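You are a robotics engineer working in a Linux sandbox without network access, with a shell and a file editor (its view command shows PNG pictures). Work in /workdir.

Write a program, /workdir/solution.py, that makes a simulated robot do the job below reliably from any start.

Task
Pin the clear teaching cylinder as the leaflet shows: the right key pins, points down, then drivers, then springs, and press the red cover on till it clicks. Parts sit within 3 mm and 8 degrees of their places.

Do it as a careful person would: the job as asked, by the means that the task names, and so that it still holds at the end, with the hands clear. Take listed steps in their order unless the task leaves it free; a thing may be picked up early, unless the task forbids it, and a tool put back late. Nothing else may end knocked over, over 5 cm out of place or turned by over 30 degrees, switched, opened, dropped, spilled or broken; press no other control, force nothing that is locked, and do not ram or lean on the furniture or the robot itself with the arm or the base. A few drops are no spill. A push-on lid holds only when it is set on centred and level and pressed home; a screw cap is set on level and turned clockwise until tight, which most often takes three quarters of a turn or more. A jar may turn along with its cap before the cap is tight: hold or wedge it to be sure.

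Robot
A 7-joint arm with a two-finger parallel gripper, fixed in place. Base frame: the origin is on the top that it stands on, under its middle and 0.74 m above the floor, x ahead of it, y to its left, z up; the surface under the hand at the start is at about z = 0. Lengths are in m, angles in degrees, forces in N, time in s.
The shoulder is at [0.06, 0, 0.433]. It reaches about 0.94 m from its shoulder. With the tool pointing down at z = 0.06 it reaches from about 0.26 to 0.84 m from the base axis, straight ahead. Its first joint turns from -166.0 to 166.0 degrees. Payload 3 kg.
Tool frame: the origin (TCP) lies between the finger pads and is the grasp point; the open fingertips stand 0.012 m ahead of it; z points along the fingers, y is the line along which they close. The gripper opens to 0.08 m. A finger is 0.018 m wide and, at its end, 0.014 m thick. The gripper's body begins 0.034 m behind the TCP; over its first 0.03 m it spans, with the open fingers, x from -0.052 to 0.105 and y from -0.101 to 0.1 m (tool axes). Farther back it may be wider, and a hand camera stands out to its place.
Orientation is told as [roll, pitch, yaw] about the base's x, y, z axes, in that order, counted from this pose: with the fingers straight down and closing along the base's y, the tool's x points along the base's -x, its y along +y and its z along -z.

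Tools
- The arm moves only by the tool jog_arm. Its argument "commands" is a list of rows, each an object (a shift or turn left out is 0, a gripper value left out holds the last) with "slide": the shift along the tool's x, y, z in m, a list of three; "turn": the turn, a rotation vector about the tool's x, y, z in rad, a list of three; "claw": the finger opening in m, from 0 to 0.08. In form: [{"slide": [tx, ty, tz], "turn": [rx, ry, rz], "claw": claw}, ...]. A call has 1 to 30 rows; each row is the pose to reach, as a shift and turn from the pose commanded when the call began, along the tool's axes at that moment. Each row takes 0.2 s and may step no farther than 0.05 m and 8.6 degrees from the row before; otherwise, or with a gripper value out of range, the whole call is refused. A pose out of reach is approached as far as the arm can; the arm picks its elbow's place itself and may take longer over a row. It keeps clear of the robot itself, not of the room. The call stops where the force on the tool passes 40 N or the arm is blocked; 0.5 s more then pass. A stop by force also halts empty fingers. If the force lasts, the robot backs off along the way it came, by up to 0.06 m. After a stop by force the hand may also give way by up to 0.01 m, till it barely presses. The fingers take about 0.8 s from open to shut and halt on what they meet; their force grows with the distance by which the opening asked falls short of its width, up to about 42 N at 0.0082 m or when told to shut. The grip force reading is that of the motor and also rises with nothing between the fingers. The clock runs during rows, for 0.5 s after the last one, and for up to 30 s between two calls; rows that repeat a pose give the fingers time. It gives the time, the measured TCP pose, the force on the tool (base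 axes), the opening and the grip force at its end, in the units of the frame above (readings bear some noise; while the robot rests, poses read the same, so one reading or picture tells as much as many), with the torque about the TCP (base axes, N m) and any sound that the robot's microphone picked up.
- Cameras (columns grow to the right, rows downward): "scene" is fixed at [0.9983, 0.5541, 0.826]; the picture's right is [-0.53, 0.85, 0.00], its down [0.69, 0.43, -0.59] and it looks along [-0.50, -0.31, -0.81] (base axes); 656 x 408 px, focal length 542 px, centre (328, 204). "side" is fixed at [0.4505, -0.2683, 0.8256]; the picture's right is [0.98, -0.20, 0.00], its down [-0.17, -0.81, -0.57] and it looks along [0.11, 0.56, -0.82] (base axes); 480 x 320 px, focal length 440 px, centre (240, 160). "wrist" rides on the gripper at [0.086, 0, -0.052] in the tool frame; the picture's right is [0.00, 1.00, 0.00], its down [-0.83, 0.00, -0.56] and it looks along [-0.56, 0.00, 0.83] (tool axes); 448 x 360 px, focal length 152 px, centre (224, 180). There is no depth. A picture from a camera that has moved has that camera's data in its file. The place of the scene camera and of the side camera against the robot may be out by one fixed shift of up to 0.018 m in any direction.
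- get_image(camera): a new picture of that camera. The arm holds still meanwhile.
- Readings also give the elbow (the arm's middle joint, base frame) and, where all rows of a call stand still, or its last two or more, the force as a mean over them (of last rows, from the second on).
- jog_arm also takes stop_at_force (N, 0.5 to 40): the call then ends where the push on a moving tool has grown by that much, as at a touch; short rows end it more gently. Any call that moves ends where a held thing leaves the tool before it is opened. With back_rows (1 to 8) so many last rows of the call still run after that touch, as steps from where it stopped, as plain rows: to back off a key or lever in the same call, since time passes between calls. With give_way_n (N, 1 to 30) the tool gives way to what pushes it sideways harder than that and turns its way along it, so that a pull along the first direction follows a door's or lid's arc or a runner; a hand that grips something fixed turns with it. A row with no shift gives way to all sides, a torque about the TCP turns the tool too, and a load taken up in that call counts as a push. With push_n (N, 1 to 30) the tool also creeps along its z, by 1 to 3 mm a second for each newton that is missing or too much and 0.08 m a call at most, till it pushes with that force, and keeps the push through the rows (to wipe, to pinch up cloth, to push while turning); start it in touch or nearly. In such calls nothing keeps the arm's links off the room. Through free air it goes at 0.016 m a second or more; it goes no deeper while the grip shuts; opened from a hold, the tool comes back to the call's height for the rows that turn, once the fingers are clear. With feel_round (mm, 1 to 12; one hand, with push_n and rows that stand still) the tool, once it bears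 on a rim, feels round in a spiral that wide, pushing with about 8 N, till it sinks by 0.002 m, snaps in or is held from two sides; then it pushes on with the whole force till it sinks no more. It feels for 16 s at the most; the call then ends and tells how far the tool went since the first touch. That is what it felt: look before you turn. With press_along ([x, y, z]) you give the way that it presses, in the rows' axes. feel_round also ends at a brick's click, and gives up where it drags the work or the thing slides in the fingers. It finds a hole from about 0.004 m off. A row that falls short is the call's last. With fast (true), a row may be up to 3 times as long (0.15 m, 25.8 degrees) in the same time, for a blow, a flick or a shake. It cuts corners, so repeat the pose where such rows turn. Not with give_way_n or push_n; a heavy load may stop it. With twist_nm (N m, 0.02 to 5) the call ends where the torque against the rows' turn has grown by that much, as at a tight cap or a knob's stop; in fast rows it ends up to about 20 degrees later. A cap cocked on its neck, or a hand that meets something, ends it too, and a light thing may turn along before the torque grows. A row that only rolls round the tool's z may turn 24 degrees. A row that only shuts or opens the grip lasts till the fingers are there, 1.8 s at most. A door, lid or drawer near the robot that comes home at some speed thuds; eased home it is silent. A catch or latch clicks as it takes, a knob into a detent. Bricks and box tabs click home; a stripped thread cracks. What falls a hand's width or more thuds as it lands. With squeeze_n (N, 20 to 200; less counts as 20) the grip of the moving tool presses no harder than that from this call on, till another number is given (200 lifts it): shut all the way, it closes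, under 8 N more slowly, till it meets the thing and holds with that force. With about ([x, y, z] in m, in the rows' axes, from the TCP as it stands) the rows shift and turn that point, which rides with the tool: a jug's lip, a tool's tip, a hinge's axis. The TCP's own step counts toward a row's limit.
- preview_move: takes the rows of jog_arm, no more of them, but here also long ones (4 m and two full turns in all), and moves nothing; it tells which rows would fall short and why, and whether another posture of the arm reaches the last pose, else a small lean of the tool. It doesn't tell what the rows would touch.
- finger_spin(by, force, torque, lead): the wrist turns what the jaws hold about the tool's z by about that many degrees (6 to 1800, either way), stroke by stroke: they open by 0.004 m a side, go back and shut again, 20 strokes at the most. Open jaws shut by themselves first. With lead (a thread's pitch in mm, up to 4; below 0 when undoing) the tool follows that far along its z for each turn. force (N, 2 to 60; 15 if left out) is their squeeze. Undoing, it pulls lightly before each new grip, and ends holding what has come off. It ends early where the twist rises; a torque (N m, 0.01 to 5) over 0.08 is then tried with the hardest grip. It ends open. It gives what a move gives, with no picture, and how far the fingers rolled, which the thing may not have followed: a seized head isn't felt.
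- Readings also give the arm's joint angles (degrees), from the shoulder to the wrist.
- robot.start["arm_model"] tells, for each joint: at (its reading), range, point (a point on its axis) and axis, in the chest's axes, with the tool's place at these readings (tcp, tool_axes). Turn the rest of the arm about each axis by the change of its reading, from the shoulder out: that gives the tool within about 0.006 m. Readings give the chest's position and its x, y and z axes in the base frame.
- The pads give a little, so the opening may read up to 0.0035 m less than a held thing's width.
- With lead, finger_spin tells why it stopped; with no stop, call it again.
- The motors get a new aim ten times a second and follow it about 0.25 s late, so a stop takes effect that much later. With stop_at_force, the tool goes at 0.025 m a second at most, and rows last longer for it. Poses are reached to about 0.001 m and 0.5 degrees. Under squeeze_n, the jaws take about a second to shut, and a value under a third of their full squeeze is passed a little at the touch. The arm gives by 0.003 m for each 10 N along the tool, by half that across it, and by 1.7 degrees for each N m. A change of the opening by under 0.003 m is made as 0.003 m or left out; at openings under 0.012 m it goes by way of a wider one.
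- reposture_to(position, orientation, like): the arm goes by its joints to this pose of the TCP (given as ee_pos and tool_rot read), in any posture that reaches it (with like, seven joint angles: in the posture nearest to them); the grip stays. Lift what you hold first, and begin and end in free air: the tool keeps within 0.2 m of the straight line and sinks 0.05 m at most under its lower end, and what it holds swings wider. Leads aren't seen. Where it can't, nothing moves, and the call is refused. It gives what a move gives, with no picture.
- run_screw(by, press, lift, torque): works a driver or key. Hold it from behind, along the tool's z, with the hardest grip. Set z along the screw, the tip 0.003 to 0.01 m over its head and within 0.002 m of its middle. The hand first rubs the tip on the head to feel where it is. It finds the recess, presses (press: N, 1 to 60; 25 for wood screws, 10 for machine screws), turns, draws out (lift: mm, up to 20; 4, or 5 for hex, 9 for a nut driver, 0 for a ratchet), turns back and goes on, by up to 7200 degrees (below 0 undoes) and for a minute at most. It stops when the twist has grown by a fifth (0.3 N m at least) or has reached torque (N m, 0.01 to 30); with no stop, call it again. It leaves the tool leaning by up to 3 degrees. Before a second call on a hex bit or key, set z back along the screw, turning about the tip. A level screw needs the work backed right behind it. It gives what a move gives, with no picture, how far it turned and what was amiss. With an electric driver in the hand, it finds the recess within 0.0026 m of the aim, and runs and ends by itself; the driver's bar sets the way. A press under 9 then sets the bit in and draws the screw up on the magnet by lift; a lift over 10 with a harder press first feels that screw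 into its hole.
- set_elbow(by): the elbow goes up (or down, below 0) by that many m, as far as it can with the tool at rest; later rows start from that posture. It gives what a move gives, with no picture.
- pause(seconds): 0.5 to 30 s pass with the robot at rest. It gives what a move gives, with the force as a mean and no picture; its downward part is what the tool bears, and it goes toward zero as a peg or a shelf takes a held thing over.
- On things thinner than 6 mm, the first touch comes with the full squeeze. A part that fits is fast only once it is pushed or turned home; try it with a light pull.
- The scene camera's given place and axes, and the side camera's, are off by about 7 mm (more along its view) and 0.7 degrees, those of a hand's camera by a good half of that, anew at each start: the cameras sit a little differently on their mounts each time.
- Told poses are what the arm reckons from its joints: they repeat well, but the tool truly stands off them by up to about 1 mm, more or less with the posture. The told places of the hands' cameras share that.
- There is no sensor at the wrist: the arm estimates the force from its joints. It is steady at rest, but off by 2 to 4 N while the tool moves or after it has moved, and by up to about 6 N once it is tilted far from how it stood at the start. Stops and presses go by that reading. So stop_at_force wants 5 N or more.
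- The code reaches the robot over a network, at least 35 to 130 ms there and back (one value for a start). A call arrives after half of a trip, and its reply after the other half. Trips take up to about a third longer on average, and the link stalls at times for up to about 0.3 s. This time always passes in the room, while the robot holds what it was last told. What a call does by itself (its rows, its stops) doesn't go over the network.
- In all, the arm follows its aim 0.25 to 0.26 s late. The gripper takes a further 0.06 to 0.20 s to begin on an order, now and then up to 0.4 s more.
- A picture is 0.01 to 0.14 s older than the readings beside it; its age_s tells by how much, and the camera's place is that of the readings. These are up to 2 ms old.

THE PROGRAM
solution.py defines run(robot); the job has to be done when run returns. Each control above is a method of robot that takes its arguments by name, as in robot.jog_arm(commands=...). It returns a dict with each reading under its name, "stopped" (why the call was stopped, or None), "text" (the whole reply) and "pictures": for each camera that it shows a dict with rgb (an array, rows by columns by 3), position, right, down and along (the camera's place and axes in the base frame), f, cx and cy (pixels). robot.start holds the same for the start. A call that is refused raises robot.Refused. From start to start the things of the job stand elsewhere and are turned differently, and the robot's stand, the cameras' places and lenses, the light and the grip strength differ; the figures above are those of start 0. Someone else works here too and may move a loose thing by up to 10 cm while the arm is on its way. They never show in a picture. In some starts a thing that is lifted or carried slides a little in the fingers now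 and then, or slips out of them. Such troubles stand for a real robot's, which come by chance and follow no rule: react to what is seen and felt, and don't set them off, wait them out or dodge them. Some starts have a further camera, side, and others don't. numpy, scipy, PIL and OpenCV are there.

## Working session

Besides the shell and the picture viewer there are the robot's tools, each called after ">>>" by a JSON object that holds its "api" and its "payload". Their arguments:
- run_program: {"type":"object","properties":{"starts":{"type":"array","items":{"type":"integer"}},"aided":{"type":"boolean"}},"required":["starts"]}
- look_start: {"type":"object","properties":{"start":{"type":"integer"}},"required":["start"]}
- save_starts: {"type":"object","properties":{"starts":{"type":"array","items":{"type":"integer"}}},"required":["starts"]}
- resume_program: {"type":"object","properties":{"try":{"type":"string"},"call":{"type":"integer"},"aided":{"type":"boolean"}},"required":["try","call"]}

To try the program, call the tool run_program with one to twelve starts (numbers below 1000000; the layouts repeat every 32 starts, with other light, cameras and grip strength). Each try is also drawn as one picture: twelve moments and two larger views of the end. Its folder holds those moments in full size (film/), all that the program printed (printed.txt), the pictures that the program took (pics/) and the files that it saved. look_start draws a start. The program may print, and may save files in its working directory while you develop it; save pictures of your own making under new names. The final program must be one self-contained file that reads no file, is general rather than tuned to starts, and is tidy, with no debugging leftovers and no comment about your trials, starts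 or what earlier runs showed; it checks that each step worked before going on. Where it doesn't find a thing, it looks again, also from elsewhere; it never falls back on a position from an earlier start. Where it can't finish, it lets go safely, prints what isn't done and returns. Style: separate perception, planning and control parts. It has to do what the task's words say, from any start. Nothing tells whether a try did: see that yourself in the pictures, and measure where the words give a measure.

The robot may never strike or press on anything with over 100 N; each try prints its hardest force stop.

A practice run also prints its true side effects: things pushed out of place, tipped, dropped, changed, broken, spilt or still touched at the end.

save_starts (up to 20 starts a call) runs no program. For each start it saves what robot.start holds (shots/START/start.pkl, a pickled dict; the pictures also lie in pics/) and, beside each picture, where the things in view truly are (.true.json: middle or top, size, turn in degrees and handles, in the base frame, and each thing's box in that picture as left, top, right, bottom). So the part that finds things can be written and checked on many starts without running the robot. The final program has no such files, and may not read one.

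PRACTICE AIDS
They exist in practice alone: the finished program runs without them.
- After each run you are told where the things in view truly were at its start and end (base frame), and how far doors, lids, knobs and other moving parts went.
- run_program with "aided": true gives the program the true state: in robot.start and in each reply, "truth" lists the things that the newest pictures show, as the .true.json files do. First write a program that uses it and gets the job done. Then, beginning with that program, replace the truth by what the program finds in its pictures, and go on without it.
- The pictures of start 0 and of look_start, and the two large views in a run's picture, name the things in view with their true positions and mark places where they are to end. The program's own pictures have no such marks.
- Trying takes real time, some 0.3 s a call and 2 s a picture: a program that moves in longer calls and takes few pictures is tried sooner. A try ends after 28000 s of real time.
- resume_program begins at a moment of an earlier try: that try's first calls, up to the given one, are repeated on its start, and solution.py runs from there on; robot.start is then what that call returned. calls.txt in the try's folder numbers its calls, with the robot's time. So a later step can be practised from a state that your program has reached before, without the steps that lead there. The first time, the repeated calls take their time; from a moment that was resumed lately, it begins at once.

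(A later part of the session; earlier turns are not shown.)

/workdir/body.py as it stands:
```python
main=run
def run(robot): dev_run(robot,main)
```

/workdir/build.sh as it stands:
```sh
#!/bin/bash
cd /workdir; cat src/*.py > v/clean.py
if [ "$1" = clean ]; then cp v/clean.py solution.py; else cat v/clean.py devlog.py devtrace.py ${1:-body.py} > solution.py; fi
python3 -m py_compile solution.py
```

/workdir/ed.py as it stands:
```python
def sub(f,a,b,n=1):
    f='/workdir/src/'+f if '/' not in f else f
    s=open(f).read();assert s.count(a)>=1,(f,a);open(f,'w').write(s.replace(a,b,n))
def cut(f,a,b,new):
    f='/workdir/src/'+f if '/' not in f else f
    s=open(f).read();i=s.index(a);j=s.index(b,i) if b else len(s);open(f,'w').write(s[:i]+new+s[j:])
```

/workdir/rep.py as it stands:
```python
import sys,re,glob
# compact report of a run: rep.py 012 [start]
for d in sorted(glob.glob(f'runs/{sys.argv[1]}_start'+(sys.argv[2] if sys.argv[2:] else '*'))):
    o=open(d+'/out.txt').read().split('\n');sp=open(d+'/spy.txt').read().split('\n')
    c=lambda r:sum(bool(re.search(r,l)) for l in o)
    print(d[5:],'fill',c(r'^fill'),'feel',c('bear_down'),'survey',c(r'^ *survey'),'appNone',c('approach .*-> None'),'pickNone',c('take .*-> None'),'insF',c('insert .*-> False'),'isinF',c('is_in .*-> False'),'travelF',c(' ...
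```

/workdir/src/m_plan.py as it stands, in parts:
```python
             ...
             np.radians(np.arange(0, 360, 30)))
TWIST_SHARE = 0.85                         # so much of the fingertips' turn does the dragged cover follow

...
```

```bash
cd /workdir && for r in 045 046; do grep -vE "let_go|check_cyl|tour|move_cover" runs/${r}_start117/out.txt | tail -n +4 | cut -c1-230; echo; done; grep -n "drag_cover" runs/045_start117/spy.txt | cut -c1-220
```

```text
prepare #1-45 -> None
   approach_cover #45-51 P(673.7 496.6 29.2|39 -10 0) 0.0000 -> P(673.9 496.7 29.4|39 -10 0) S(668.7 492.5 8.1|0.4 -0.0 126.7) true [0.669, 0.492, 0.008] yaw 126.0 tilt 0 z [0.0, 0.016]
   bear_down #52-53 -> True P(675.3 497.2 29.3|39 -10 -0) [0.4, -3.4, 7.8] None
   bear_down #53-54 -> True P(584.0 590.9 28.8|39 -5 0) [0.2, -0.1, 8.6] None
   move #54-55 P(584.0 590.9 63.8|39 -5 0) -> False P(582.4 589.2 58.2|39 -5 0) [1.0, -1.0, -0.9] None
  drag_cover #45-56 P(673.7 496.6 29.2|39 -10 0) P(582.3 588.8 28.6|39 -5 0) -> None S(575.8 584.8 7.8|0.3 -0.0 127.3) true [0.576, 0.584, 0.008] yaw 127.0 tilt 0 z [0.0, 0.016]
   approach_cover #57-62 P(583.9 574.2 17.2|127 -10 0) 0.0481 -> P(583.6 573.8 17.7|127 -10 0) S(575.5 584.4 8.3|0.3 0.3 127.2) true [0.576, 0.584, 0.008] yaw 127.0 tilt 0 z [0.0, 0.016]
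  take_cover #57-65 opt[None P(583.9 574.2 17.2|127 -10 0) g48] -> S(-11.8 -0.7 11.5|-179.5 -10.0 -179.7)
   see_held_cover #68-68 -> S(-12.6 -0.3 12.7|-179.5 -9.3 -179.7)  on cyl S(0.4 -53.9 170.7|0.0 -0.8 0.0) S(517.1 349.0 170.7|0.0 -0.8 45.3) true [0.517, 0.348, 0.171] yaw 45.0 tilt 0 z [0.163, 0.18]
   lower #70-71 P(467.6 376.0 139.5|46 -9 -1) -> False P(467.7 376.3 145.4|46 -10 -1) [0.0, -0.3, -1.6] 
   see_held_cover #72-72 -> S(-12.5 0.0 12.1|-179.5 -8.2 -179.7)  on cyl S(0.1 0.5 135.5|-0.4 -1.4 0.4) S(477.8 386.5 135.5|-0.4 -1.4 45.7) true [0.477, 0.386, 0.136] yaw 46.0 tilt 1 z [0.127, 0.145]
   bear_down #72-73 -> True P(467.1 374.9 138.7|46 -9 -0) [3.6, 0.2, 5.8] None
   see_held_cover #74-74 -> S(-12.5 0.0 12.1|-179.5 -8.2 -179.7) same on cyl S(-1.3 0.0 128.7|0.3 -1.0 0.3) S(477.1 385.1 128.7|0.3 -1.0 45.6) true [0.477, 0.384, 0.129] yaw 46.0 tilt 0 z [0.121, 0.137]
  seat_cover #65-76 S(-11.8 -0.7 11.5|-179.5 -10.0 -179.7) -> None
 find_cover #77-79 -> None S(476.8 384.5 130.2|0.9 0.6 45.2) true [0.477, 0.384, 0.129] yaw 45.0 tilt 0 z [0.121, 0.137]
  lower #81-82 P(476.9 384.4 134.2|45 0 0) -> False P(477.0 384.0 149.6|46 0 0) [0.8, 0.2, -0.1] 
  lower #83-84 P(476.9 384.4 134.2|45 0 0) -> False P(477.0 384.6 148.7|45 0 -0) [0.5, -1.0, -0.7] 
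 press_cover #79-85 -> None
 find_cover #85-88 -> None S(476.6 384.3 129.0|-1.0 0.7 45.2) true [0.477, 0.384, 0.128] yaw 45.0 tilt 0 z [0.12, 0.136]
put_cover_on #45-88 -> None
stand_clear #88-90 -> None

prepare #1-45 -> None
   approach_cover #45-52 P(630.1 607.9 30.9|47 -24 0) 0.0000 -> P(630.4 608.3 30.3|47 -24 0) S(628.1 605.9 7.7|0.6 0.2 125.8) true [0.628, 0.605, 0.008] yaw 126.0 tilt 0 z [0.0, 0.016]
   bear_down #53-54 -> True P(632.8 610.0 30.6|47 -24 0) [-1.1, -1.0, 7.6] None
   bear_down #54-55 -> True P(598.3 581.9 29.7|100 -12 -0) [1.2, -1.7, 11.2] None
   move #55-56 P(598.3 581.9 64.7|100 -12 -0) -> False P(596.0 580.8 58.3|100 -12 -0) [-0.2, -1.7, -0.3] None
  drag_cover #45-57 P(630.1 607.9 30.9|47 -24 0) P(595.1 579.7 29.9|100 -12 0) -> None S(597.9 572.8 7.9|0.3 -0.0 164.0) true [0.598, 0.572, 0.008] yaw 164.0 tilt 0 z [0.0, 0.016]
   approach_cover #58-63 P(596.5 573.2 17.3|164 10 0) 0.0481 -> P(595.2 572.8 17.5|164 10 0) S(596.5 572.5 8.1|0.2 0.6 164.0) true [0.598, 0.572, 0.008] yaw 164.0 tilt 0 z [0.0, 0.016]
  take_cover #58-66 opt[None P(596.5 573.2 17.3|164 10 0) g48] -> S(-0.4 0.2 9.4|-179.8 9.3 179.6)
   see_held_cover #69-69 -> S(0.7 0.2 9.3|-179.8 9.3 179.8)  on cyl S(1.0 -55.1 171.4|0.5 0.3 179.8) S(518.3 348.6 171.4|0.5 0.3 -134.9) true [0.518, 0.349, 0.171] yaw -135.0 tilt 0 z [0.163, 0.18]
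   see_held_cover #73-73 -> S(0.6 0.1 9.5|-179.8 9.4 179.8)  on cyl S(-0.3 0.0 129.4|0.1 0.2 -179.7) S(478.8 386.7 129.4|0.1 0.2 -134.5) true [0.479, 0.387, 0.13] yaw -135.0 tilt 0 z [0.121, 0.138]
  seat_cover #66-75 S(-0.4 0.2 9.4|-179.8 9.3 179.6) -> None
 find_cover #76-81 -> None S(478.3 386.6 129.9|1.1 0.8 45.5) true [0.479, 0.387, 0.129] yaw -135.0 tilt 0 z [0.121, 0.137]
  lower #83-84 P(478.5 386.5 133.9|45 0 0) -> False P(478.9 387.3 149.5|45 -0 -0) [1.0, -0.5, 1.1] 
  lower #85-86 P(478.5 386.5 133.9|45 0 0) -> False P(479.1 386.9 148.4|45 0 -0) [0.5, -1.5, 0.2] 
 press_cover #81-87 -> None
 find_cover #87-90 -> None S(478.2 386.7 128.6|0.6 1.0 45.5) true [0.479, 0.387, 0.128] yaw -134.0 tilt 0 z [0.12, 0.136]
put_cover_on #45-90 -> None
stand_clear #90-92 -> None

46:46 jog put_cover_on/move_cover/drag_cover/approach_cover/hover/travel/move 825.0 [0.6529, 0.4738, 0.1827] [0.4, -9.2, 31.9] [0.5, -1.5, 0.4] 0.0 [24.8, 53.0, 18.0, 80.0, -22.1, 41.1, 18.7] 
47:47 rep put_cover_on/move_cover/drag_cover/approach_cover/hover/travel/move 826.1 [0.6532, 0.4734, 0.1831] [0.5, -9.3, 31.6] [0.6, -0.2, -0.5] 0.0 [31.4, 51.5, 9.2, 80.6, -11.9, 39.4, 13.6] {'position': [0.652881506860
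48:48 rep put_cover_on/move_cover/drag_cover/approach_cover/hover/travel/move 827.0 [0.653, 0.4739, 0.1831] [0.5, -9.3, 31.6] [-0.1, 0.0, -0.1] 0.0 [37.6, 51.0, 1.5, 80.8, -2.8, 38.9, 8.8] {'position': [0.652872750147835
49:49 jog put_cover_on/move_cover/drag_cover/approach_cover/hover/travel/move 828.0 [0.6729, 0.4962, 0.1788] [0.0, -9.6, 39.2] [-0.1, -1.3, -0.7] 0.0 [36.6, 57.6, 3.5, 69.5, -4.0, 43.5, 1.7] 
50:50 jog put_cover_on/move_cover/drag_cover/approach_cover/hover/travel/move 829.5 [0.6746, 0.4974, 0.0649] [-0.2, -10.2, 39.2] [0.0, -0.6, -0.5] 0.0 [37.1, 72.9, 3.0, 59.0, -4.5, 38.1, 1.9] 
51:51 img 16 put_cover_on/move_cover/drag_cover/approach_cover
52:52 jog put_cover_on/move_cover/drag_cover/lower/move 832.5 [0.674, 0.4968, 0.0318] [-0.2, -10.1, 39.2] [1.4, 0.3, 1.8] 0.0 [37.2, 78.4, 2.9, 53.7, -4.5, 37.9, 1.7] {'stop_at_force': 8}
53:53 jog put_cover_on/move_cover/drag_cover/bear_down 834.7 [0.6753, 0.4972, 0.0293] [-0.1, -10.3, 39.2] [0.4, -3.4, 7.8] 0.0 [37.2, 79.3, 3.0, 52.4, -4.5, 38.2, 1.6] {'push_n': 8}
54:54 jog put_cover_on/move_cover/drag_cover/bear_down 839.6 [0.584, 0.5909, 0.0288] [0.0, -5.0, 39.0] [0.2, -0.1, 8.6] 0.0 [47.3, 85.0, 2.8, 39.8, -4.5, 50.4, 11.2] {'push_n': 8}
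55:55 jog put_cover_on/move_cover/drag_cover/move 840.5 [0.5824, 0.5892, 0.0582] [0.1, -4.8, 39.0] [1.0, -1.0, -0.9] 0.0 [47.0, 77.2, 3.0, 49.9, -4.7, 48.3, 11.4] 
56:56 img 17 put_cover_on/move_cover/drag_cover
```

```bash
cd /workdir && python3 - <<'E'
from ed import *
sub('m_plan.py','TWIST_SHARE = 0.85','TWIST_SHARE = 0.75')
E
./build.sh body.py
```

```text
(no output)
```

>>> {"api": "run_program", "payload": {"starts": [133,149,132,139,137,131,144,141], "aided": true}}

```text
start 133: the program ran to its end; ended at 666 s after 379 calls; force stops 2, the hardest at 40 N; side effects: none; picture: runs/047_start133/film.png
truly, at the start (base frame, m): green key pin middle [0.572, 0.348, 0.018], turned 44.0 degrees; brass driver pin middle [0.459, 0.145, 0.015], turned 63.0 degrees; pin spring middle [0.683, 0.284, 0.012], turned 125.0 degrees; red key pin middle [0.509, 0.286, 0.015], turned 44.0 degrees; brass driver pin middle [0.422, 0.164, 0.015], turned 63.0 degrees; pin spring middle [0.637, 0.364, 0.012], turned 56.0 degrees; purple key pin middle [0.642, 0.269, 0.017], turned 158.0 degrees; brass driver pin middle [0.384, 0.184, 0.015], turned 63.0 degrees; pin spring middle [0.644, 0.432, 0.016], turned 44.0 degrees; yellow key pin middle [0.541, 0.317, 0.017], turned 44.0 degrees; brass driver pin middle [0.347, 0.203, 0.015], turned 63.0 degrees; pin spring middle [0.614, 0.463, 0.016], turned 44.0 degrees; blue key pin middle [0.614, 0.227, 0.016], turned -44.0 degrees; brass driver pin middle [0.321, 0.362, 0.011], turned -115.0 degrees; pin spring middle [0.502, 0.536, 0.012], turned 145.0 degrees; red spring cover middle [0.672, 0.544, 0.008], turned 140.0 degrees
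truly, at the end (base frame, m): green key pin middle [0.446, 0.353, 0.067], turned 44.0 degrees; brass driver pin middle [0.505, 0.412, 0.092], turned 134.0 degrees; pin spring middle [0.46, 0.368, 0.115], turned -152.0 degrees; red key pin middle [0.461, 0.368, 0.07], turned 44.0 degrees; brass driver pin middle [0.476, 0.383, 0.092], turned 146.0 degrees; pin spring middle [0.49, 0.397, 0.115], turned 159.0 degrees; purple key pin middle [0.476, 0.383, 0.064], turned -121.0 degrees; brass driver pin middle [0.49, 0.397, 0.092], turned 138.0 degrees; pin spring middle [0.505, 0.412, 0.115], turned 117.0 degrees; yellow key pin middle [0.49, 0.398, 0.069], turned 44.0 degrees; brass driver pin middle [0.46, 0.368, 0.092], turned 127.0 degrees; pin spring middle [0.476, 0.383, 0.115], turned 13.0 degrees; blue key pin middle [0.505, 0.412, 0.066], turned 34.0 degrees; brass driver pin middle [0.446, 0.354, 0.092], turned -146.0 degrees; pin spring middle [0.446, 0.353, 0.115], turned 152.0 degrees; red spring cover middle [0.476, 0.383, 0.129], turned -135.0 degrees
Done: the key pins, drivers and springs are in, and the cover has clicked.

start 149: the program ran to its end; ended at 735 s after 411 calls; force stops 3, the hardest at 40 N; side effects: none; picture: runs/047_start149/film.png
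truly, at the start (base frame, m): green key pin middle [0.605, 0.399, 0.014], turned 7.0 degrees; brass driver pin middle [0.459, 0.132, 0.015], turned 39.0 degrees; pin spring middle [0.692, 0.39, 0.016], turned 45.0 degrees; red key pin middle [0.534, 0.248, 0.015], turned 45.0 degrees; brass driver pin middle [0.432, 0.164, 0.015], turned 39.0 degrees; pin spring middle [0.663, 0.419, 0.016], turned 45.0 degrees; purple key pin middle [0.585, 0.228, 0.021], turned 45.0 degrees; brass driver pin middle [0.405, 0.196, 0.015], turned 39.0 degrees; pin spring middle [0.657, 0.466, 0.012], turned -29.0 degrees; yellow key pin middle [0.565, 0.279, 0.017], turned 45.0 degrees; brass driver pin middle [0.329, 0.382, 0.011], turned 125.0 degrees; pin spring middle [0.603, 0.479, 0.016], turned 45.0 degrees; blue key pin middle [0.554, 0.197, 0.02], turned 45.0 degrees; brass driver pin middle [0.292, 0.364, 0.011], turned -29.0 degrees; pin spring middle [0.466, 0.534, 0.012], turned -39.0 degrees; red spring cover middle [0.628, 0.605, 0.008], turned 126.0 degrees
truly, at the end (base frame, m): green key pin middle [0.448, 0.353, 0.067], turned 111.0 degrees; brass driver pin middle [0.463, 0.368, 0.092], turned 124.0 degrees; pin spring middle [0.477, 0.382, 0.115], turned 122.0 degrees; red key pin middle [0.463, 0.367, 0.07], turned 89.0 degrees; brass driver pin middle [0.507, 0.412, 0.092], turned 123.0 degrees; pin spring middle [0.448, 0.352, 0.115], turned 115.0 degrees; purple key pin middle [0.478, 0.382, 0.064], turned 127.0 degrees; brass driver pin middle [0.478, 0.382, 0.092], turned 124.0 degrees; pin spring middle [0.492, 0.396, 0.115], turned 34.0 degrees; yellow key pin middle [0.493, 0.397, 0.069], turned 77.0 degrees; brass driver pin middle [0.448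, 0.352, 0.092], turned 79.0 degrees; pin spring middle [0.463, 0.367, 0.115], turned 105.0 degrees; blue key pin middle [0.507, 0.412, 0.066], turned 126.0 degrees; pin spring middle [0.507, 0.412, 0.115], turned -26.0 degrees; red spring cover middle [0.478, 0.382, 0.129], turned -135.0 degrees; teaching cylinder middle [0.463, 0.367, 0.064], turned 45.0 degrees
Done: the key pins, drivers and springs are in, and the cover has clicked.

start 132: the program ran to its end; ended at 895 s after 513 calls; force stops 1, the hardest at 40 N; side effects: none; picture: runs/047_start132/film.png
truly, at the start (base frame, m): green key pin middle [0.668, 0.274, 0.014], turned -55.0 degrees; brass driver pin middle [0.457, 0.086, 0.015], turned 48.0 degrees; pin spring middle [0.779, 0.258, 0.012], turned 74.0 degrees; red key pin middle [0.566, 0.18, 0.015], turned 45.0 degrees; brass driver pin middle [0.426, 0.114, 0.015], turned 48.0 degrees; pin spring middle [0.698, 0.313, 0.016], turned 45.0 degrees; purple key pin middle [0.58, 0.041, 0.017], turned 79.0 degrees; brass driver pin middle [0.394, 0.142, 0.015], turned 48.0 degrees; pin spring middle [0.668, 0.343, 0.016], turned 45.0 degrees; yellow key pin middle [0.598, 0.211, 0.017], turned 45.0 degrees; brass driver pin middle [0.363, 0.17, 0.015], turned 48.0 degrees; pin spring middle [0.639, 0.373, 0.016], turned 45.0 degrees; blue key pin middle [0.621, 0.075, 0.016], turned -12.0 degrees; brass driver pin middle [0.332, 0.198, 0.015], turned 48.0 degrees; pin spring middle [0.561, 0.438, 0.012], turned -91.0 degrees; red spring cover middle [0.685, 0.513, 0.008], turned -153.0 degrees
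truly, at the end (base frame, m): green key pin middle [0.48, 0.25, 0.067], turned -56.0 degrees; brass driver pin middle [0.51, 0.28, 0.092], turned 141.0 degrees; pin spring middle [0.495, 0.265, 0.115], turned 163.0 degrees; red key pin middle [0.495, 0.265, 0.07], turned 52.0 degrees; brass driver pin middle [0.495, 0.265, 0.092], turned 151.0 degrees; pin spring middle [0.48, 0.25, 0.115], turned 127.0 degrees; purple key pin middle [0.51, 0.28, 0.064], turned 12.0 degrees; brass driver pin middle [0.54, 0.309, 0.092], turned -13.0 degrees; pin spring middle [0.525, 0.294, 0.115], turned 119.0 degrees; yellow key pin middle [0.525, 0.294, 0.069], turned 44.0 degrees; brass driver pin middle [0.525, 0.294, 0.092], turned 127.0 degrees; pin spring middle [0.54, 0.309, 0.115], turned 109.0 degrees; blue key pin middle [0.541, 0.309, 0.066], turned 87.0 degrees; brass driver pin middle [0.48, 0.25, 0.092], turned 106.0 degrees; pin spring middle [0.51, 0.28, 0.115], turned -69.0 degrees; red spring cover middle [0.51, 0.279, 0.128], turned -136.0 degrees
Done: the key pins, drivers and springs are in, and the cover has clicked.

start 139: the program ran to its end; ended at 591 s after 366 calls; force stops 5, the hardest at 40 N; side effects: none; picture: runs/047_start139/film.png
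truly, at the start (base frame, m): green key pin middle [0.258, 0.545, 0.018], turned 94.0 degrees; brass driver pin middle [0.305, 0.226, 0.015], turned 87.0 degrees; pin spring middle [0.233, 0.721, 0.012], turned -142.0 degrees; red key pin middle [0.265, 0.457, 0.015], turned 94.0 degrees; brass driver pin middle [0.263, 0.228, 0.015], turned 87.0 degrees; pin spring middle [0.272, 0.615, 0.016], turned 90.0 degrees; purple key pin middle [0.381, 0.319, 0.017], turned -33.0 degrees; brass driver pin middle [0.221, 0.23, 0.015], turned 87.0 degrees; pin spring middle [0.23, 0.615, 0.016], turned 90.0 degrees; yellow key pin middle [0.261, 0.501, 0.017], turned 94.0 degrees; brass driver pin middle [0.179, 0.232, 0.015], turned 87.0 degrees; pin spring middle [0.188, 0.615, 0.016], turned 90.0 degrees; blue key pin middle [0.328, 0.328, 0.016], turned 154.0 degrees; brass driver pin middle [0.137, 0.234, 0.015], turned 87.0 degrees; pin spring middle [0.069, 0.619, 0.012], turned -106.0 degrees; red spring cover middle [0.19, 0.783, 0.008], turned 168.0 degrees
truly, at the end (base frame, m): green key pin middle [0.165, 0.421, 0.067], turned 97.0 degrees; brass driver pin middle [0.164, 0.505, 0.092], turned 14.0 degrees; pin spring middle [0.164, 0.443, 0.115], turned -69.0 degrees; red key pin middle [0.165, 0.442, 0.07], turned 101.0 degrees; brass driver pin middle [0.164, 0.464, 0.092], turned 19.0 degrees; pin spring middle [0.165, 0.484, 0.115], turned 170.0 degrees; purple key pin middle [0.164, 0.464, 0.064], turned -97.0 degrees; brass driver pin middle [0.164, 0.442, 0.092], turned 19.0 degrees; pin spring middle [0.165, 0.506, 0.115], turned 165.0 degrees; yellow key pin middle [0.165, 0.484, 0.069], turned 98.0 degrees; brass driver pin middle [0.165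, 0.421, 0.092], turned -160.0 degrees; pin spring middle [0.164, 0.464, 0.115], turned 15.0 degrees; blue key pin middle [0.165, 0.505, 0.066], turned -102.0 degrees; brass driver pin middle [0.165, 0.484, 0.092], turned -171.0 degrees; pin spring middle [0.165, 0.422, 0.115], turned -32.0 degrees; red spring cover middle [0.165, 0.464, 0.128], turned 90.0 degrees
Done: the key pins, drivers and springs are in, and the cover has clicked.

start 137: the program ran to its end; ended at 643 s after 372 calls; force stops 1, the hardest at 40 N; side effects: none; picture: runs/047_start137/film.png
truly, at the start (base frame, m): green key pin middle [0.616, -0.223, 0.018], turned 0.0 degrees; brass driver pin middle [0.34, -0.243, 0.015], turned -4.0 degrees; pin spring middle [0.783, -0.333, 0.012], turned 139.0 degrees; red key pin middle [0.528, -0.223, 0.015], turned 0.0 degrees; brass driver pin middle [0.343, -0.201, 0.015], turned -4.0 degrees; pin spring middle [0.671, -0.26, 0.012], turned 62.0 degrees; purple key pin middle [0.55, -0.273, 0.021], turned 0.0 degrees; brass driver pin middle [0.346, -0.159, 0.015], turned -4.0 degrees; pin spring middle [0.737, -0.158, 0.016], turned 2.0 degrees; yellow key pin middle [0.572, -0.223, 0.017], turned 0.0 degrees; brass driver pin middle [0.349, -0.117, 0.015], turned -4.0 degrees; pin spring middle [0.735, -0.116, 0.016], turned 2.0 degrees; blue key pin middle [0.462, -0.326, 0.016], turned 7.0 degrees; brass driver pin middle [0.352, -0.075, 0.015], turned -4.0 degrees; pin spring middle [0.728, -0.021, 0.012], turned 64.0 degrees; red spring cover middle [0.854, -0.236, 0.008], turned 30.0 degrees
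truly, at the end (base frame, m): green key pin middle [0.524, -0.115, 0.067], turned 1.0 degrees; brass driver pin middle [0.608, -0.115, 0.092], turned -76.0 degrees; pin spring middle [0.545, -0.115, 0.115], turned -125.0 degrees; red key pin middle [0.544, -0.115, 0.07], turned 0.0 degrees; brass driver pin middle [0.544, -0.115, 0.092], turned 97.0 degrees; pin spring middle [0.565, -0.115, 0.115], turned 160.0 degrees; purple key pin middle [0.565, -0.115, 0.064], turned 90.0 degrees; brass driver pin middle [0.566, -0.115, 0.092], turned 83.0 degrees; pin spring middle [0.607, -0.114, 0.115], turned 77.0 degrees; yellow key pin middle [0.586, -0.115, 0.069], turned -1.0 degrees; brass driver pin middle [0.586, -0.115, 0.092], turned 79.0 degrees; pin spring middle [0.586, -0.115, 0.115], turned 54.0 degrees; blue key pin middle [0.608, -0.115, 0.066], turned 101.0 degrees; brass driver pin middle [0.523, -0.115, 0.092], turned 79.0 degrees; red spring cover middle [0.565, -0.115, 0.129], turned 0.0 degrees; teaching cylinder middle [0.544, -0.115, 0.064], turned 0.0 degrees
Done: the key pins, drivers and springs are in, and the cover has clicked.

start 131: the program ran to its end; ended at 598 s after 367 calls; force stops 0; side effects: none; picture: runs/047_start131/film.png
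truly, at the start (base frame, m): green key pin middle [0.555, 0.324, 0.018], turned 47.0 degrees; brass driver pin middle [0.384, 0.113, 0.015], turned 46.0 degrees; pin spring middle [0.643, 0.243, 0.012], turned -102.0 degrees; red key pin middle [0.495, 0.26, 0.015], turned 47.0 degrees; brass driver pin middle [0.354, 0.142, 0.015], turned 46.0 degrees; pin spring middle [0.625, 0.327, 0.012], turned -96.0 degrees; purple key pin middle [0.554, 0.175, 0.017], turned -71.0 degrees; brass driver pin middle [0.324, 0.171, 0.015], turned 46.0 degrees; pin spring middle [0.611, 0.413, 0.016], turned 49.0 degrees; yellow key pin middle [0.525, 0.292, 0.017], turned 47.0 degrees; brass driver pin middle [0.293, 0.2, 0.015], turned 46.0 degrees; pin spring middle [0.58, 0.441, 0.016], turned 49.0 degrees; blue key pin middle [0.434, 0.077, 0.016], turned -71.0 degrees; brass driver pin middle [0.241, 0.322, 0.011], turned 16.0 degrees; pin spring middle [0.377, 0.478, 0.012], turned 49.0 degrees; red spring cover middle [0.708, 0.441, 0.008], turned 144.0 degrees
truly, at the end (base frame, m): green key pin middle [0.413, 0.321, 0.067], turned 60.0 degrees; brass driver pin middle [0.474, 0.38, 0.092], turned 141.0 degrees; pin spring middle [0.429, 0.337, 0.115], turned 2.0 degrees; red key pin middle [0.429, 0.336, 0.07], turned 62.0 degrees; brass driver pin middle [0.414, 0.321, 0.092], turned 110.0 degrees; pin spring middle [0.444, 0.352, 0.115], turned 1.0 degrees; purple key pin middle [0.444, 0.351, 0.064], turned 19.0 degrees; brass driver pin middle [0.444, 0.351, 0.092], turned 122.0 degrees; pin spring middle [0.459, 0.366, 0.115], turned 117.0 degrees; yellow key pin middle [0.459, 0.366, 0.069], turned 59.0 degrees; brass driver pin middle [0.458, 0.366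, 0.092], turned 114.0 degrees; pin spring middle [0.473, 0.38, 0.115], turned 116.0 degrees; blue key pin middle [0.474, 0.381, 0.066], turned 27.0 degrees; brass driver pin middle [0.429, 0.337, 0.092], turned 39.0 degrees; pin spring middle [0.414, 0.322, 0.115], turned 20.0 degrees; red spring cover middle [0.444, 0.351, 0.128], turned -135.0 degrees
Done: the key pins, drivers and springs are in, and the cover has clicked.

start 144: the program ran to its end; ended at 625 s after 385 calls; force stops 0; side effects: none; picture: runs/047_start144/film.png
truly, at the start (base frame, m): green key pin middle [0.632, 0.267, 0.018], turned 46.0 degrees; brass driver pin middle [0.471, 0.039, 0.015], turned 48.0 degrees; pin spring middle [0.669, 0.122, 0.012], turned -54.0 degrees; red key pin middle [0.572, 0.203, 0.015], turned 46.0 degrees; brass driver pin middle [0.44, 0.067, 0.015], turned 48.0 degrees; pin spring middle [0.696, 0.309, 0.016], turned 46.0 degrees; purple key pin middle [0.63, 0.108, 0.017], turned -99.0 degrees; brass driver pin middle [0.409, 0.095, 0.015], turned 48.0 degrees; pin spring middle [0.666, 0.338, 0.016], turned 46.0 degrees; yellow key pin middle [0.602, 0.235, 0.017], turned 46.0 degrees; brass driver pin middle [0.377, 0.123, 0.015], turned 48.0 degrees; pin spring middle [0.566, 0.439, 0.012], turned 55.0 degrees; blue key pin middle [0.497, 0.11, 0.016], turned -162.0 degrees; brass driver pin middle [0.344, 0.219, 0.011], turned -91.0 degrees; pin spring middle [0.565, 0.373, 0.007], turned -43.0 degrees; red spring cover middle [0.721, 0.435, 0.008], turned 151.0 degrees
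truly, at the end (base frame, m): green key pin middle [0.487, 0.254, 0.067], turned 57.0 degrees; brass driver pin middle [0.546, 0.312, 0.092], turned 146.0 degrees; pin spring middle [0.516, 0.282, 0.115], turned 30.0 degrees; red key pin middle [0.501, 0.267, 0.07], turned 46.0 degrees; brass driver pin middle [0.516, 0.283, 0.092], turned 146.0 degrees; pin spring middle [0.531, 0.297, 0.115], turned 127.0 degrees; purple key pin middle [0.516, 0.283, 0.064], turned -2.0 degrees; brass driver pin middle [0.501, 0.268, 0.092], turned 142.0 degrees; pin spring middle [0.546, 0.313, 0.115], turned 124.0 degrees; yellow key pin middle [0.532, 0.298, 0.069], turned 51.0 degrees; brass driver pin middle [0.531, 0.298, 0.092], turned 125.0 degrees; pin spring middle [0.487, 0.253, 0.115], turned 146.0 degrees; blue key pin middle [0.546, 0.312, 0.066], turned -96.0 degrees; brass driver pin middle [0.487, 0.253, 0.092], turned -154.0 degrees; pin spring middle [0.502, 0.268, 0.115], turned -28.0 degrees; red spring cover middle [0.516, 0.283, 0.128], turned -135.0 degrees
Done: the key pins, drivers and springs are in, and the cover has clicked.

start 141: the program ran to its end; ended at 638 s after 372 calls; force stops 3, the hardest at 40 N; side effects: none; picture: runs/047_start141/film.png
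truly, at the start (base frame, m): green key pin middle [0.225, 0.58, 0.018], turned 86.0 degrees; brass driver pin middle [0.265, 0.322, 0.015], turned 105.0 degrees; pin spring middle [0.299, 0.706, 0.012], turned 38.0 degrees; red key pin middle [0.219, 0.493, 0.015], turned 86.0 degrees; brass driver pin middle [0.224, 0.311, 0.015], turned 105.0 degrees; pin spring middle [0.243, 0.757, 0.012], turned -112.0 degrees; purple key pin middle [0.341, 0.484, 0.017], turned 85.0 degrees; brass driver pin middle [0.184, 0.3, 0.015], turned 105.0 degrees; pin spring middle [0.158, 0.7, 0.007], turned 162.0 degrees; yellow key pin middle [0.222, 0.536, 0.017], turned 86.0 degrees; brass driver pin middle [0.143, 0.289, 0.015], turned 105.0 degrees; pin spring middle [0.122, 0.655, 0.016], turned 88.0 degrees; blue key pin middle [0.324, 0.363, 0.016], turned 66.0 degrees; brass driver pin middle [0.028, 0.434, 0.011], turned 51.0 degrees; pin spring middle [0.001, 0.67, 0.012], turned 154.0 degrees; red spring cover middle [0.153, 0.811, 0.008], turned 105.0 degrees
truly, at the end (base frame, m): green key pin middle [0.116, 0.467, 0.067], turned 95.0 degrees; brass driver pin middle [0.117, 0.551, 0.092], turned -161.0 degrees; pin spring middle [0.117, 0.508, 0.115], turned 120.0 degrees; red key pin middle [0.116, 0.487, 0.07], turned 78.0 degrees; brass driver pin middle [0.117, 0.509, 0.092], turned -174.0 degrees; pin spring middle [0.117, 0.467, 0.115], turned -40.0 degrees; purple key pin middle [0.117, 0.508, 0.064], turned 177.0 degrees; brass driver pin middle [0.117, 0.53, 0.092], turned -167.0 degrees; pin spring middle [0.117, 0.529, 0.115], turned -45.0 degrees; yellow key pin middle [0.116, 0.53, 0.069], turned 83.0 degrees; brass driver pin middle [0.117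, 0.487, 0.092], turned 55.0 degrees; pin spring middle [0.117, 0.55, 0.115], turned 139.0 degrees; blue key pin middle [0.117, 0.551, 0.066], turned 168.0 degrees; brass driver pin middle [0.116, 0.466, 0.092], turned -169.0 degrees; pin spring middle [0.117, 0.487, 0.115], turned -174.0 degrees; red spring cover middle [0.117, 0.509, 0.129], turned 90.0 degrees
Done: the key pins, drivers and springs are in, and the cover has clicked.
```

```bash
cd /workdir && python3 rep.py 047; for s in 133 149 132; do echo == $s; python3 - <<E
import re
last=None
for l in open('runs/047_start$s/out.txt'):
    m=re.search(r'check_cylinder (#\S+).*?F\((.*?)\)',l)
    if m:
        v=list(map(float,m[2].split()))
        if last and (abs(v[0]-last[0])+abs(v[1]-last[1])>1.5): print('moved',m[1],last,v)
        last=v
E
grep -E "cover|bear_down|  lower| move " runs/047_start$s/out.txt | tail -22| grep -vE "move_cover" | cut -c1-210; done
```

```text
047_start131 fill 15 feel 9 survey 1 appNone 0 pickNone 0 insF 0 isinF 0 travelF 0 moveF 0 elbow 0 heard [('361', 'snap')] hard [] left [] []
047_start132 fill 15 feel 9 survey 4 appNone 0 pickNone 0 insF 1 isinF 0 travelF 2 moveF 4 elbow 0 heard [('62', 'thud'), ('106', 'thud'), ('507', 'snap')] hard [('1', '40')] left ['62', '106'] []
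047_start133 fill 15 feel 10 survey 1 appNone 0 pickNone 0 insF 0 isinF 0 travelF 0 moveF 0 elbow 0 heard [('373', 'snap')] hard [('2', '40')] left [] []
047_start137 fill 15 feel 11 survey 1 appNone 0 pickNone 0 insF 0 isinF 0 travelF 0 moveF 0 elbow 0 heard [('366', 'snap')] hard [('1', '40')] left [] []
047_start139 fill 15 feel 9 survey 1 appNone 0 pickNone 0 insF 0 isinF 0 travelF 0 moveF 1 elbow 0 heard [('360', 'snap')] hard [('5', '40')] left [] []
047_start141 fill 15 feel 11 survey 1 appNone 0 pickNone 0 insF 0 isinF 0 travelF 0 moveF 0 elbow 0 heard [('366', 'snap')] hard [('3', '40')] left [] []
047_start144 fill 15 feel 6 survey 1 appNone 0 pickNone 0 insF 0 isinF 0 travelF 0 moveF 0 elbow 0 heard [('379', 'snap')] hard [] left [] []
047_start149 fill 15 feel 10 survey 2 appNone 1 pickNone 0 insF 0 isinF 0 travelF 0 moveF 1 elbow 0 heard [('405', 'snap')] hard [('3', '40')] left [] []
== 133
moved #356-356 [480.6, 388.2, 45.0] [475.8, 383.2, 44.9]
   bear_down #333-334 -> True P(583.8 578.2 28.3|41 -2 -0) [2.4, 0.5, 6.3] None
  drag_cover #326-336 P(675.5 547.7 30.0|42 -20 0) P(582.1 576.5 27.9|42 -2 0) -> None S(576.3 570.9 7.9|0.1 -0.0 139.1) true [0.576, 0.571, 0.008] yaw 139.0 tilt 0 z [0.0, 0.016]
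   approach_cover #337-341 P(576.3 570.9 15.9|139 0 0) 0.0480 -> P(575.6 570.4 15.8|139 0 0) S(575.6 570.4 7.8|0.2 0.1 139.1) true [0.576, 0.571, 0.008] yaw 139.0 tilt 0 z [0.0, 0.016]
  take_cover #337-344 opt[None P(576.3 570.9 15.9|139 0 0) g48] -> S(-0.7 -0.0 9.1|-179.7 -0.1 179.6)
   see_held_cover #347-347 -> S(-0.6 -0.0 8.9|-179.7 -0.1 179.7)  on cyl S(0.6 -55.5 172.0|0.6 -0.4 -179.9) S(520.1 349.2 172.0|0.6 -0.4 -135.1) true [0.52, 0.349, 0.172] yaw -135.0 tilt 1 z [0.163, 0.181]
   lower #349-350 P(481.1 388.6 137.9|225 -0 -0) -> False P(481.6 388.4 144.8|225 0 -0) [-0.1, 0.4, 0.0] 
   see_held_cover #351-351 -> S(-0.6 -0.0 8.9|-179.7 -0.0 179.7)  on cyl S(0.2 -0.5 135.9|-0.0 0.1 179.9) S(481.1 388.0 135.9|-0.0 0.1 -135.1) true [0.481, 0.388, 0.136] yaw -135.0 tilt 0 z [0.128, 0.144]
   bear_down #351-352 -> True P(475.3 383.5 137.4|224 0 -0) [-0.7, -3.1, 9.3] None
   see_held_cover #353-353 -> S(-0.6 -0.1 8.3|-179.7 0.4 179.5)  on cyl S(-7.7 0.5 129.1|0.2 0.0 180.0) S(474.8 383.2 129.1|0.2 0.0 -135.0) true [0.475, 0.383, 0.129] yaw -135.0 tilt 0 z [0.121, 0.137]
   see_held_cover #356-356 -> S(-0.6 -0.1 8.3|-179.7 0.4 179.5)  on cyl S(1.1 -55.2 171.0|-0.1 -0.0 179.9) S(520.4 350.0 171.0|-0.1 -0.0 -135.0) true [0.52, 0.35, 0.171] yaw -135.0 tilt 0 z [0.163, 0.179]
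   lower #358-359 P(476.3 383.5 137.3|224 0 -0) -> False P(476.3 383.6 143.3|224 0 0) [-0.3, 1.1, -0.1] 
   see_held_cover #360-360 -> S(-0.6 -0.1 8.4|-179.7 0.6 179.5)  on cyl S(-0.0 -0.0 134.9|0.3 -0.6 -180.0) S(475.8 383.2 134.9|0.3 -0.6 -135.1) true [0.476, 0.383, 0.135] yaw -135.0 tilt 1 z [0.126, 0.144]
   bear_down #360-361 -> False P(475.6 383.1 137.5|225 2 0) [-0.5, -0.2, 0.4] it sank and bears again, or is held from two sides
   see_held_cover #362-362 -> S(-0.7 -0.0 8.4|-179.7 1.8 179.6)  on cyl S(-0.7 0.1 129.1|0.4 0.1 -179.8) S(475.3 382.8 129.1|0.4 0.1 -134.9) true [0.476, 0.383, 0.129] yaw -135.0 tilt 0 z [0.121, 0.137]
  seat_cover #344-364 S(-0.7 -0.0 9.1|-179.7 -0.1 179.6) -> None
 find_cover #365-370 -> None S(475.4 382.9 129.3|0.1 0.5 45.1) true [0.476, 0.383, 0.129] yaw -135.0 tilt 0 z [0.121, 0.137]
  lower #372-373 P(475.5 382.9 133.3|45 0 0) -> False P(475.8 383.4 149.5|45 0 0) [-0.5, 1.4, 1.6] 
 press_cover #370-374 -> None
 find_cover #374-377 -> None S(475.6 383.2 129.8|0.5 0.2 45.1) true [0.476, 0.383, 0.129] yaw -135.0 tilt 0 z [0.121, 0.137]
put_cover_on #326-377 -> None
== 149
moved #196-196 [481.0, 388.3, 45.0] [478.5, 382.9, 44.7]
moved #310-310 [478.7, 382.8, 44.8] [477.6, 381.1, 44.9]
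   bear_down #361-362 -> True P(632.2 608.9 30.3|47 -24 0) [3.7, 0.8, 7.3] None
   bear_down #362-363 -> True P(597.3 580.7 29.3|107 -12 -0) [4.6, 0.0, 7.6] None
   move #363-364 P(597.3 580.7 64.3|107 -12 -0) -> False P(594.9 579.2 58.0|106 -12 0) [2.0, -0.7, -2.8] None
  drag_cover #355-365 P(630.6 606.5 30.8|47 -24 0) P(594.5 578.4 29.8|107 -12 0) -> None S(598.1 574.5 7.4|0.3 -0.1 162.3) true [0.598, 0.575, 0.008] yaw 162.0 tilt 0 z [0.0, 0.016]
   approach_cover #366-371 P(602.8 579.5 28.7|47 -10 0) 0.0000 -> P(603.0 579.4 28.9|47 -10 0) S(598.4 574.5 7.6|0.3 0.0 162.2) true [0.598, 0.575, 0.008] yaw 162.0 tilt 0 z [0.0, 0.016]
   bear_down #372-373 -> True P(603.6 580.1 29.1|47 -10 0) [1.0, -1.8, 7.9] None
   bear_down #373-374 -> True P(580.9 588.0 28.5|47 -5 -0) [3.0, -0.1, 7.2] None
  drag_cover #366-376 P(602.8 579.5 28.7|47 -10 0) P(579.4 586.8 28.1|47 -5 0) -> None S(574.6 581.0 8.3|0.2 0.2 162.6) true [0.574, 0.581, 0.008] yaw 163.0 tilt 0 z [0.0, 0.016]
   approach_cover #377-382 P(573.3 581.4 17.6|163 10 0) 0.0480 -> P(572.0 580.9 17.8|163 10 0) S(573.4 580.5 8.4|0.1 0.3 162.8) true [0.574, 0.581, 0.008] yaw 163.0 tilt 0 z [0.0, 0.016]
  take_cover #377-385 opt[None P(573.3 581.4 17.6|163 10 0) g48] -> S(-0.8 0.1 9.3|-179.7 9.8 179.9)
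   see_held_cover #388-388 -> S(0.0 0.1 9.9|-179.7 9.9 179.9)  on cyl S(0.6 -55.3 170.4|0.2 -0.2 -179.8) S(517.2 342.5 170.4|0.2 -0.2 -135.0) true [0.517, 0.343, 0.17] yaw -135.0 tilt 0 z [0.162, 0.179]
   see_held_cover #392-392 -> S(0.2 0.1 9.9|-179.7 10.0 179.9)  on cyl S(-0.3 -0.3 129.2|-0.1 0.1 -180.0) S(477.8 380.9 129.2|-0.1 0.1 -135.0) true [0.478, 0.382, 0.129] yaw -135.0 tilt 0 z [0.121, 0.137]
  seat_cover #385-394 S(-0.8 0.1 9.3|-179.7 9.8 179.9) -> None
 find_cover #395-400 -> None S(477.8 381.2 129.7|0.2 0.3 45.1) true [0.478, 0.382, 0.129] yaw -135.0 tilt 0 z [0.121, 0.137]
  lower #402-403 P(477.8 381.2 133.7|45 0 0) -> False P(477.8 381.9 149.4|45 0 -0) [2.2, -0.7, 0.9] 
  lower #404-405 P(477.8 381.2 133.7|45 0 0) -> False P(478.6 381.7 149.4|45 0 0) [1.4, -1.8, 1.5] 
 press_cover #400-406 -> None
 find_cover #406-409 -> None S(477.8 381.6 130.2|-0.6 -0.1 45.0) true [0.478, 0.382, 0.129] yaw -135.0 tilt 0 z [0.121, 0.137]
put_cover_on #355-409 -> None
== 132
moved #327-327 [516.7, 282.8, 45.0] [512.6, 279.3, 45.0]
   bear_down #442-443 -> True P(690.3 488.1 29.5|40 -8 0) [2.3, 1.2, 9.5] None
   move #443-444 P(690.3 488.1 64.5|40 -8 0) -> False P(688.9 485.9 58.8|40 -8 0) [1.4, -1.7, 2.0] None
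  drag_cover #435-445 P(695.0 509.6 28.5|39 -16 0) P(690.0 486.7 27.6|39 -8 0) -> None None true [0.679, 0.49, 0.008] yaw -153.0 tilt 0 z [0.0, 0.016]
 find_cover #446-477 -> None S(679.7 490.2 8.3|0.2 0.1 27.0) true [0.679, 0.49, 0.008] yaw -153.0 tilt 0 z [0.0, 0.016]
   approach_cover #477-483 P(678.5 489.5 17.7|27 -10 0) 0.0480 -> P(678.6 489.5 17.4|27 -10 0) S(679.8 490.1 8.0|0.1 0.1 27.0) true [0.679, 0.49, 0.008] yaw -153.0 tilt 0 z [0.0, 0.016]
  take_cover #477-486 opt[None P(678.5 489.5 17.7|27 -10 0) g48] -> S(0.1 0.1 10.0|179.9 -10.3 179.7)
   see_held_cover #489-489 -> S(0.1 -0.0 10.1|179.9 -9.9 179.7)  on cyl S(-0.0 -54.9 170.8|-0.3 -0.4 -0.1) S(551.6 240.3 170.8|-0.3 -0.4 45.0) true [0.551, 0.24, 0.171] yaw -135.0 tilt 0 z [0.163, 0.179]
   lower #491-492 P(511.3 277.1 138.9|45 -10 0) -> False P(511.0 277.7 145.9|45 -10 0) [-0.5, -0.9, 1.6] 
   see_held_cover #493-493 -> S(-0.2 -0.8 8.7|178.4 -8.1 -179.3)  on cyl S(0.2 -0.2 137.4|-1.4 -1.7 -1.1) S(512.7 278.3 137.4|-1.4 -1.7 44.0) true [0.511, 0.278, 0.136] yaw -135.0 tilt 0 z [0.128, 0.145]
   bear_down #493-494 -> True P(508.1 279.6 139.0|43 -10 -0) [11.3, -5.4, 9.1] None
   see_held_cover #495-495 -> S(-0.4 -0.9 8.6|178.4 -7.8 -179.5)  on cyl S(-0.3 3.1 130.6|-1.6 -2.4 -2.2) S(510.1 280.3 130.6|-1.6 -2.4 42.8) true [0.509, 0.28, 0.13] yaw -136.0 tilt 0 z [0.121, 0.138]
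     move #496-497 P(508.7 278.9 180.0|43 -10 -0) -> False P(502.6 282.5 175.6|43 -10 -0) [-0.5, -2.0, -1.6] None
  seat_cover #486-497 S(0.1 0.1 10.0|179.9 -10.3 179.7) -> None
 find_cover #498-500 -> None S(510.2 279.6 129.9|-1.1 0.5 44.0) true [0.51, 0.279, 0.129] yaw -136.0 tilt 0 z [0.121, 0.137]
  lower #502-503 P(510.1 279.7 133.9|45 0 0) -> False P(511.2 279.9 149.9|45 0 -0) [2.8, -1.9, 2.9] 
  lower #504-505 P(510.1 279.7 133.9|45 0 0) -> False P(511.0 279.9 150.0|45 0 0) [1.6, -0.9, 0.5] 
  lower #506-507 P(510.1 279.7 133.9|45 0 0) -> False P(510.0 279.9 148.7|45 0 0) [1.5, -1.2, -0.3] 
 press_cover #500-508 -> None
 find_cover #508-511 -> None S(510.2 279.7 128.1|0.5 0.3 43.9) true [0.51, 0.279, 0.128] yaw -136.0 tilt 0 z [0.12, 0.136]
put_cover_on #435-511 -> None
```

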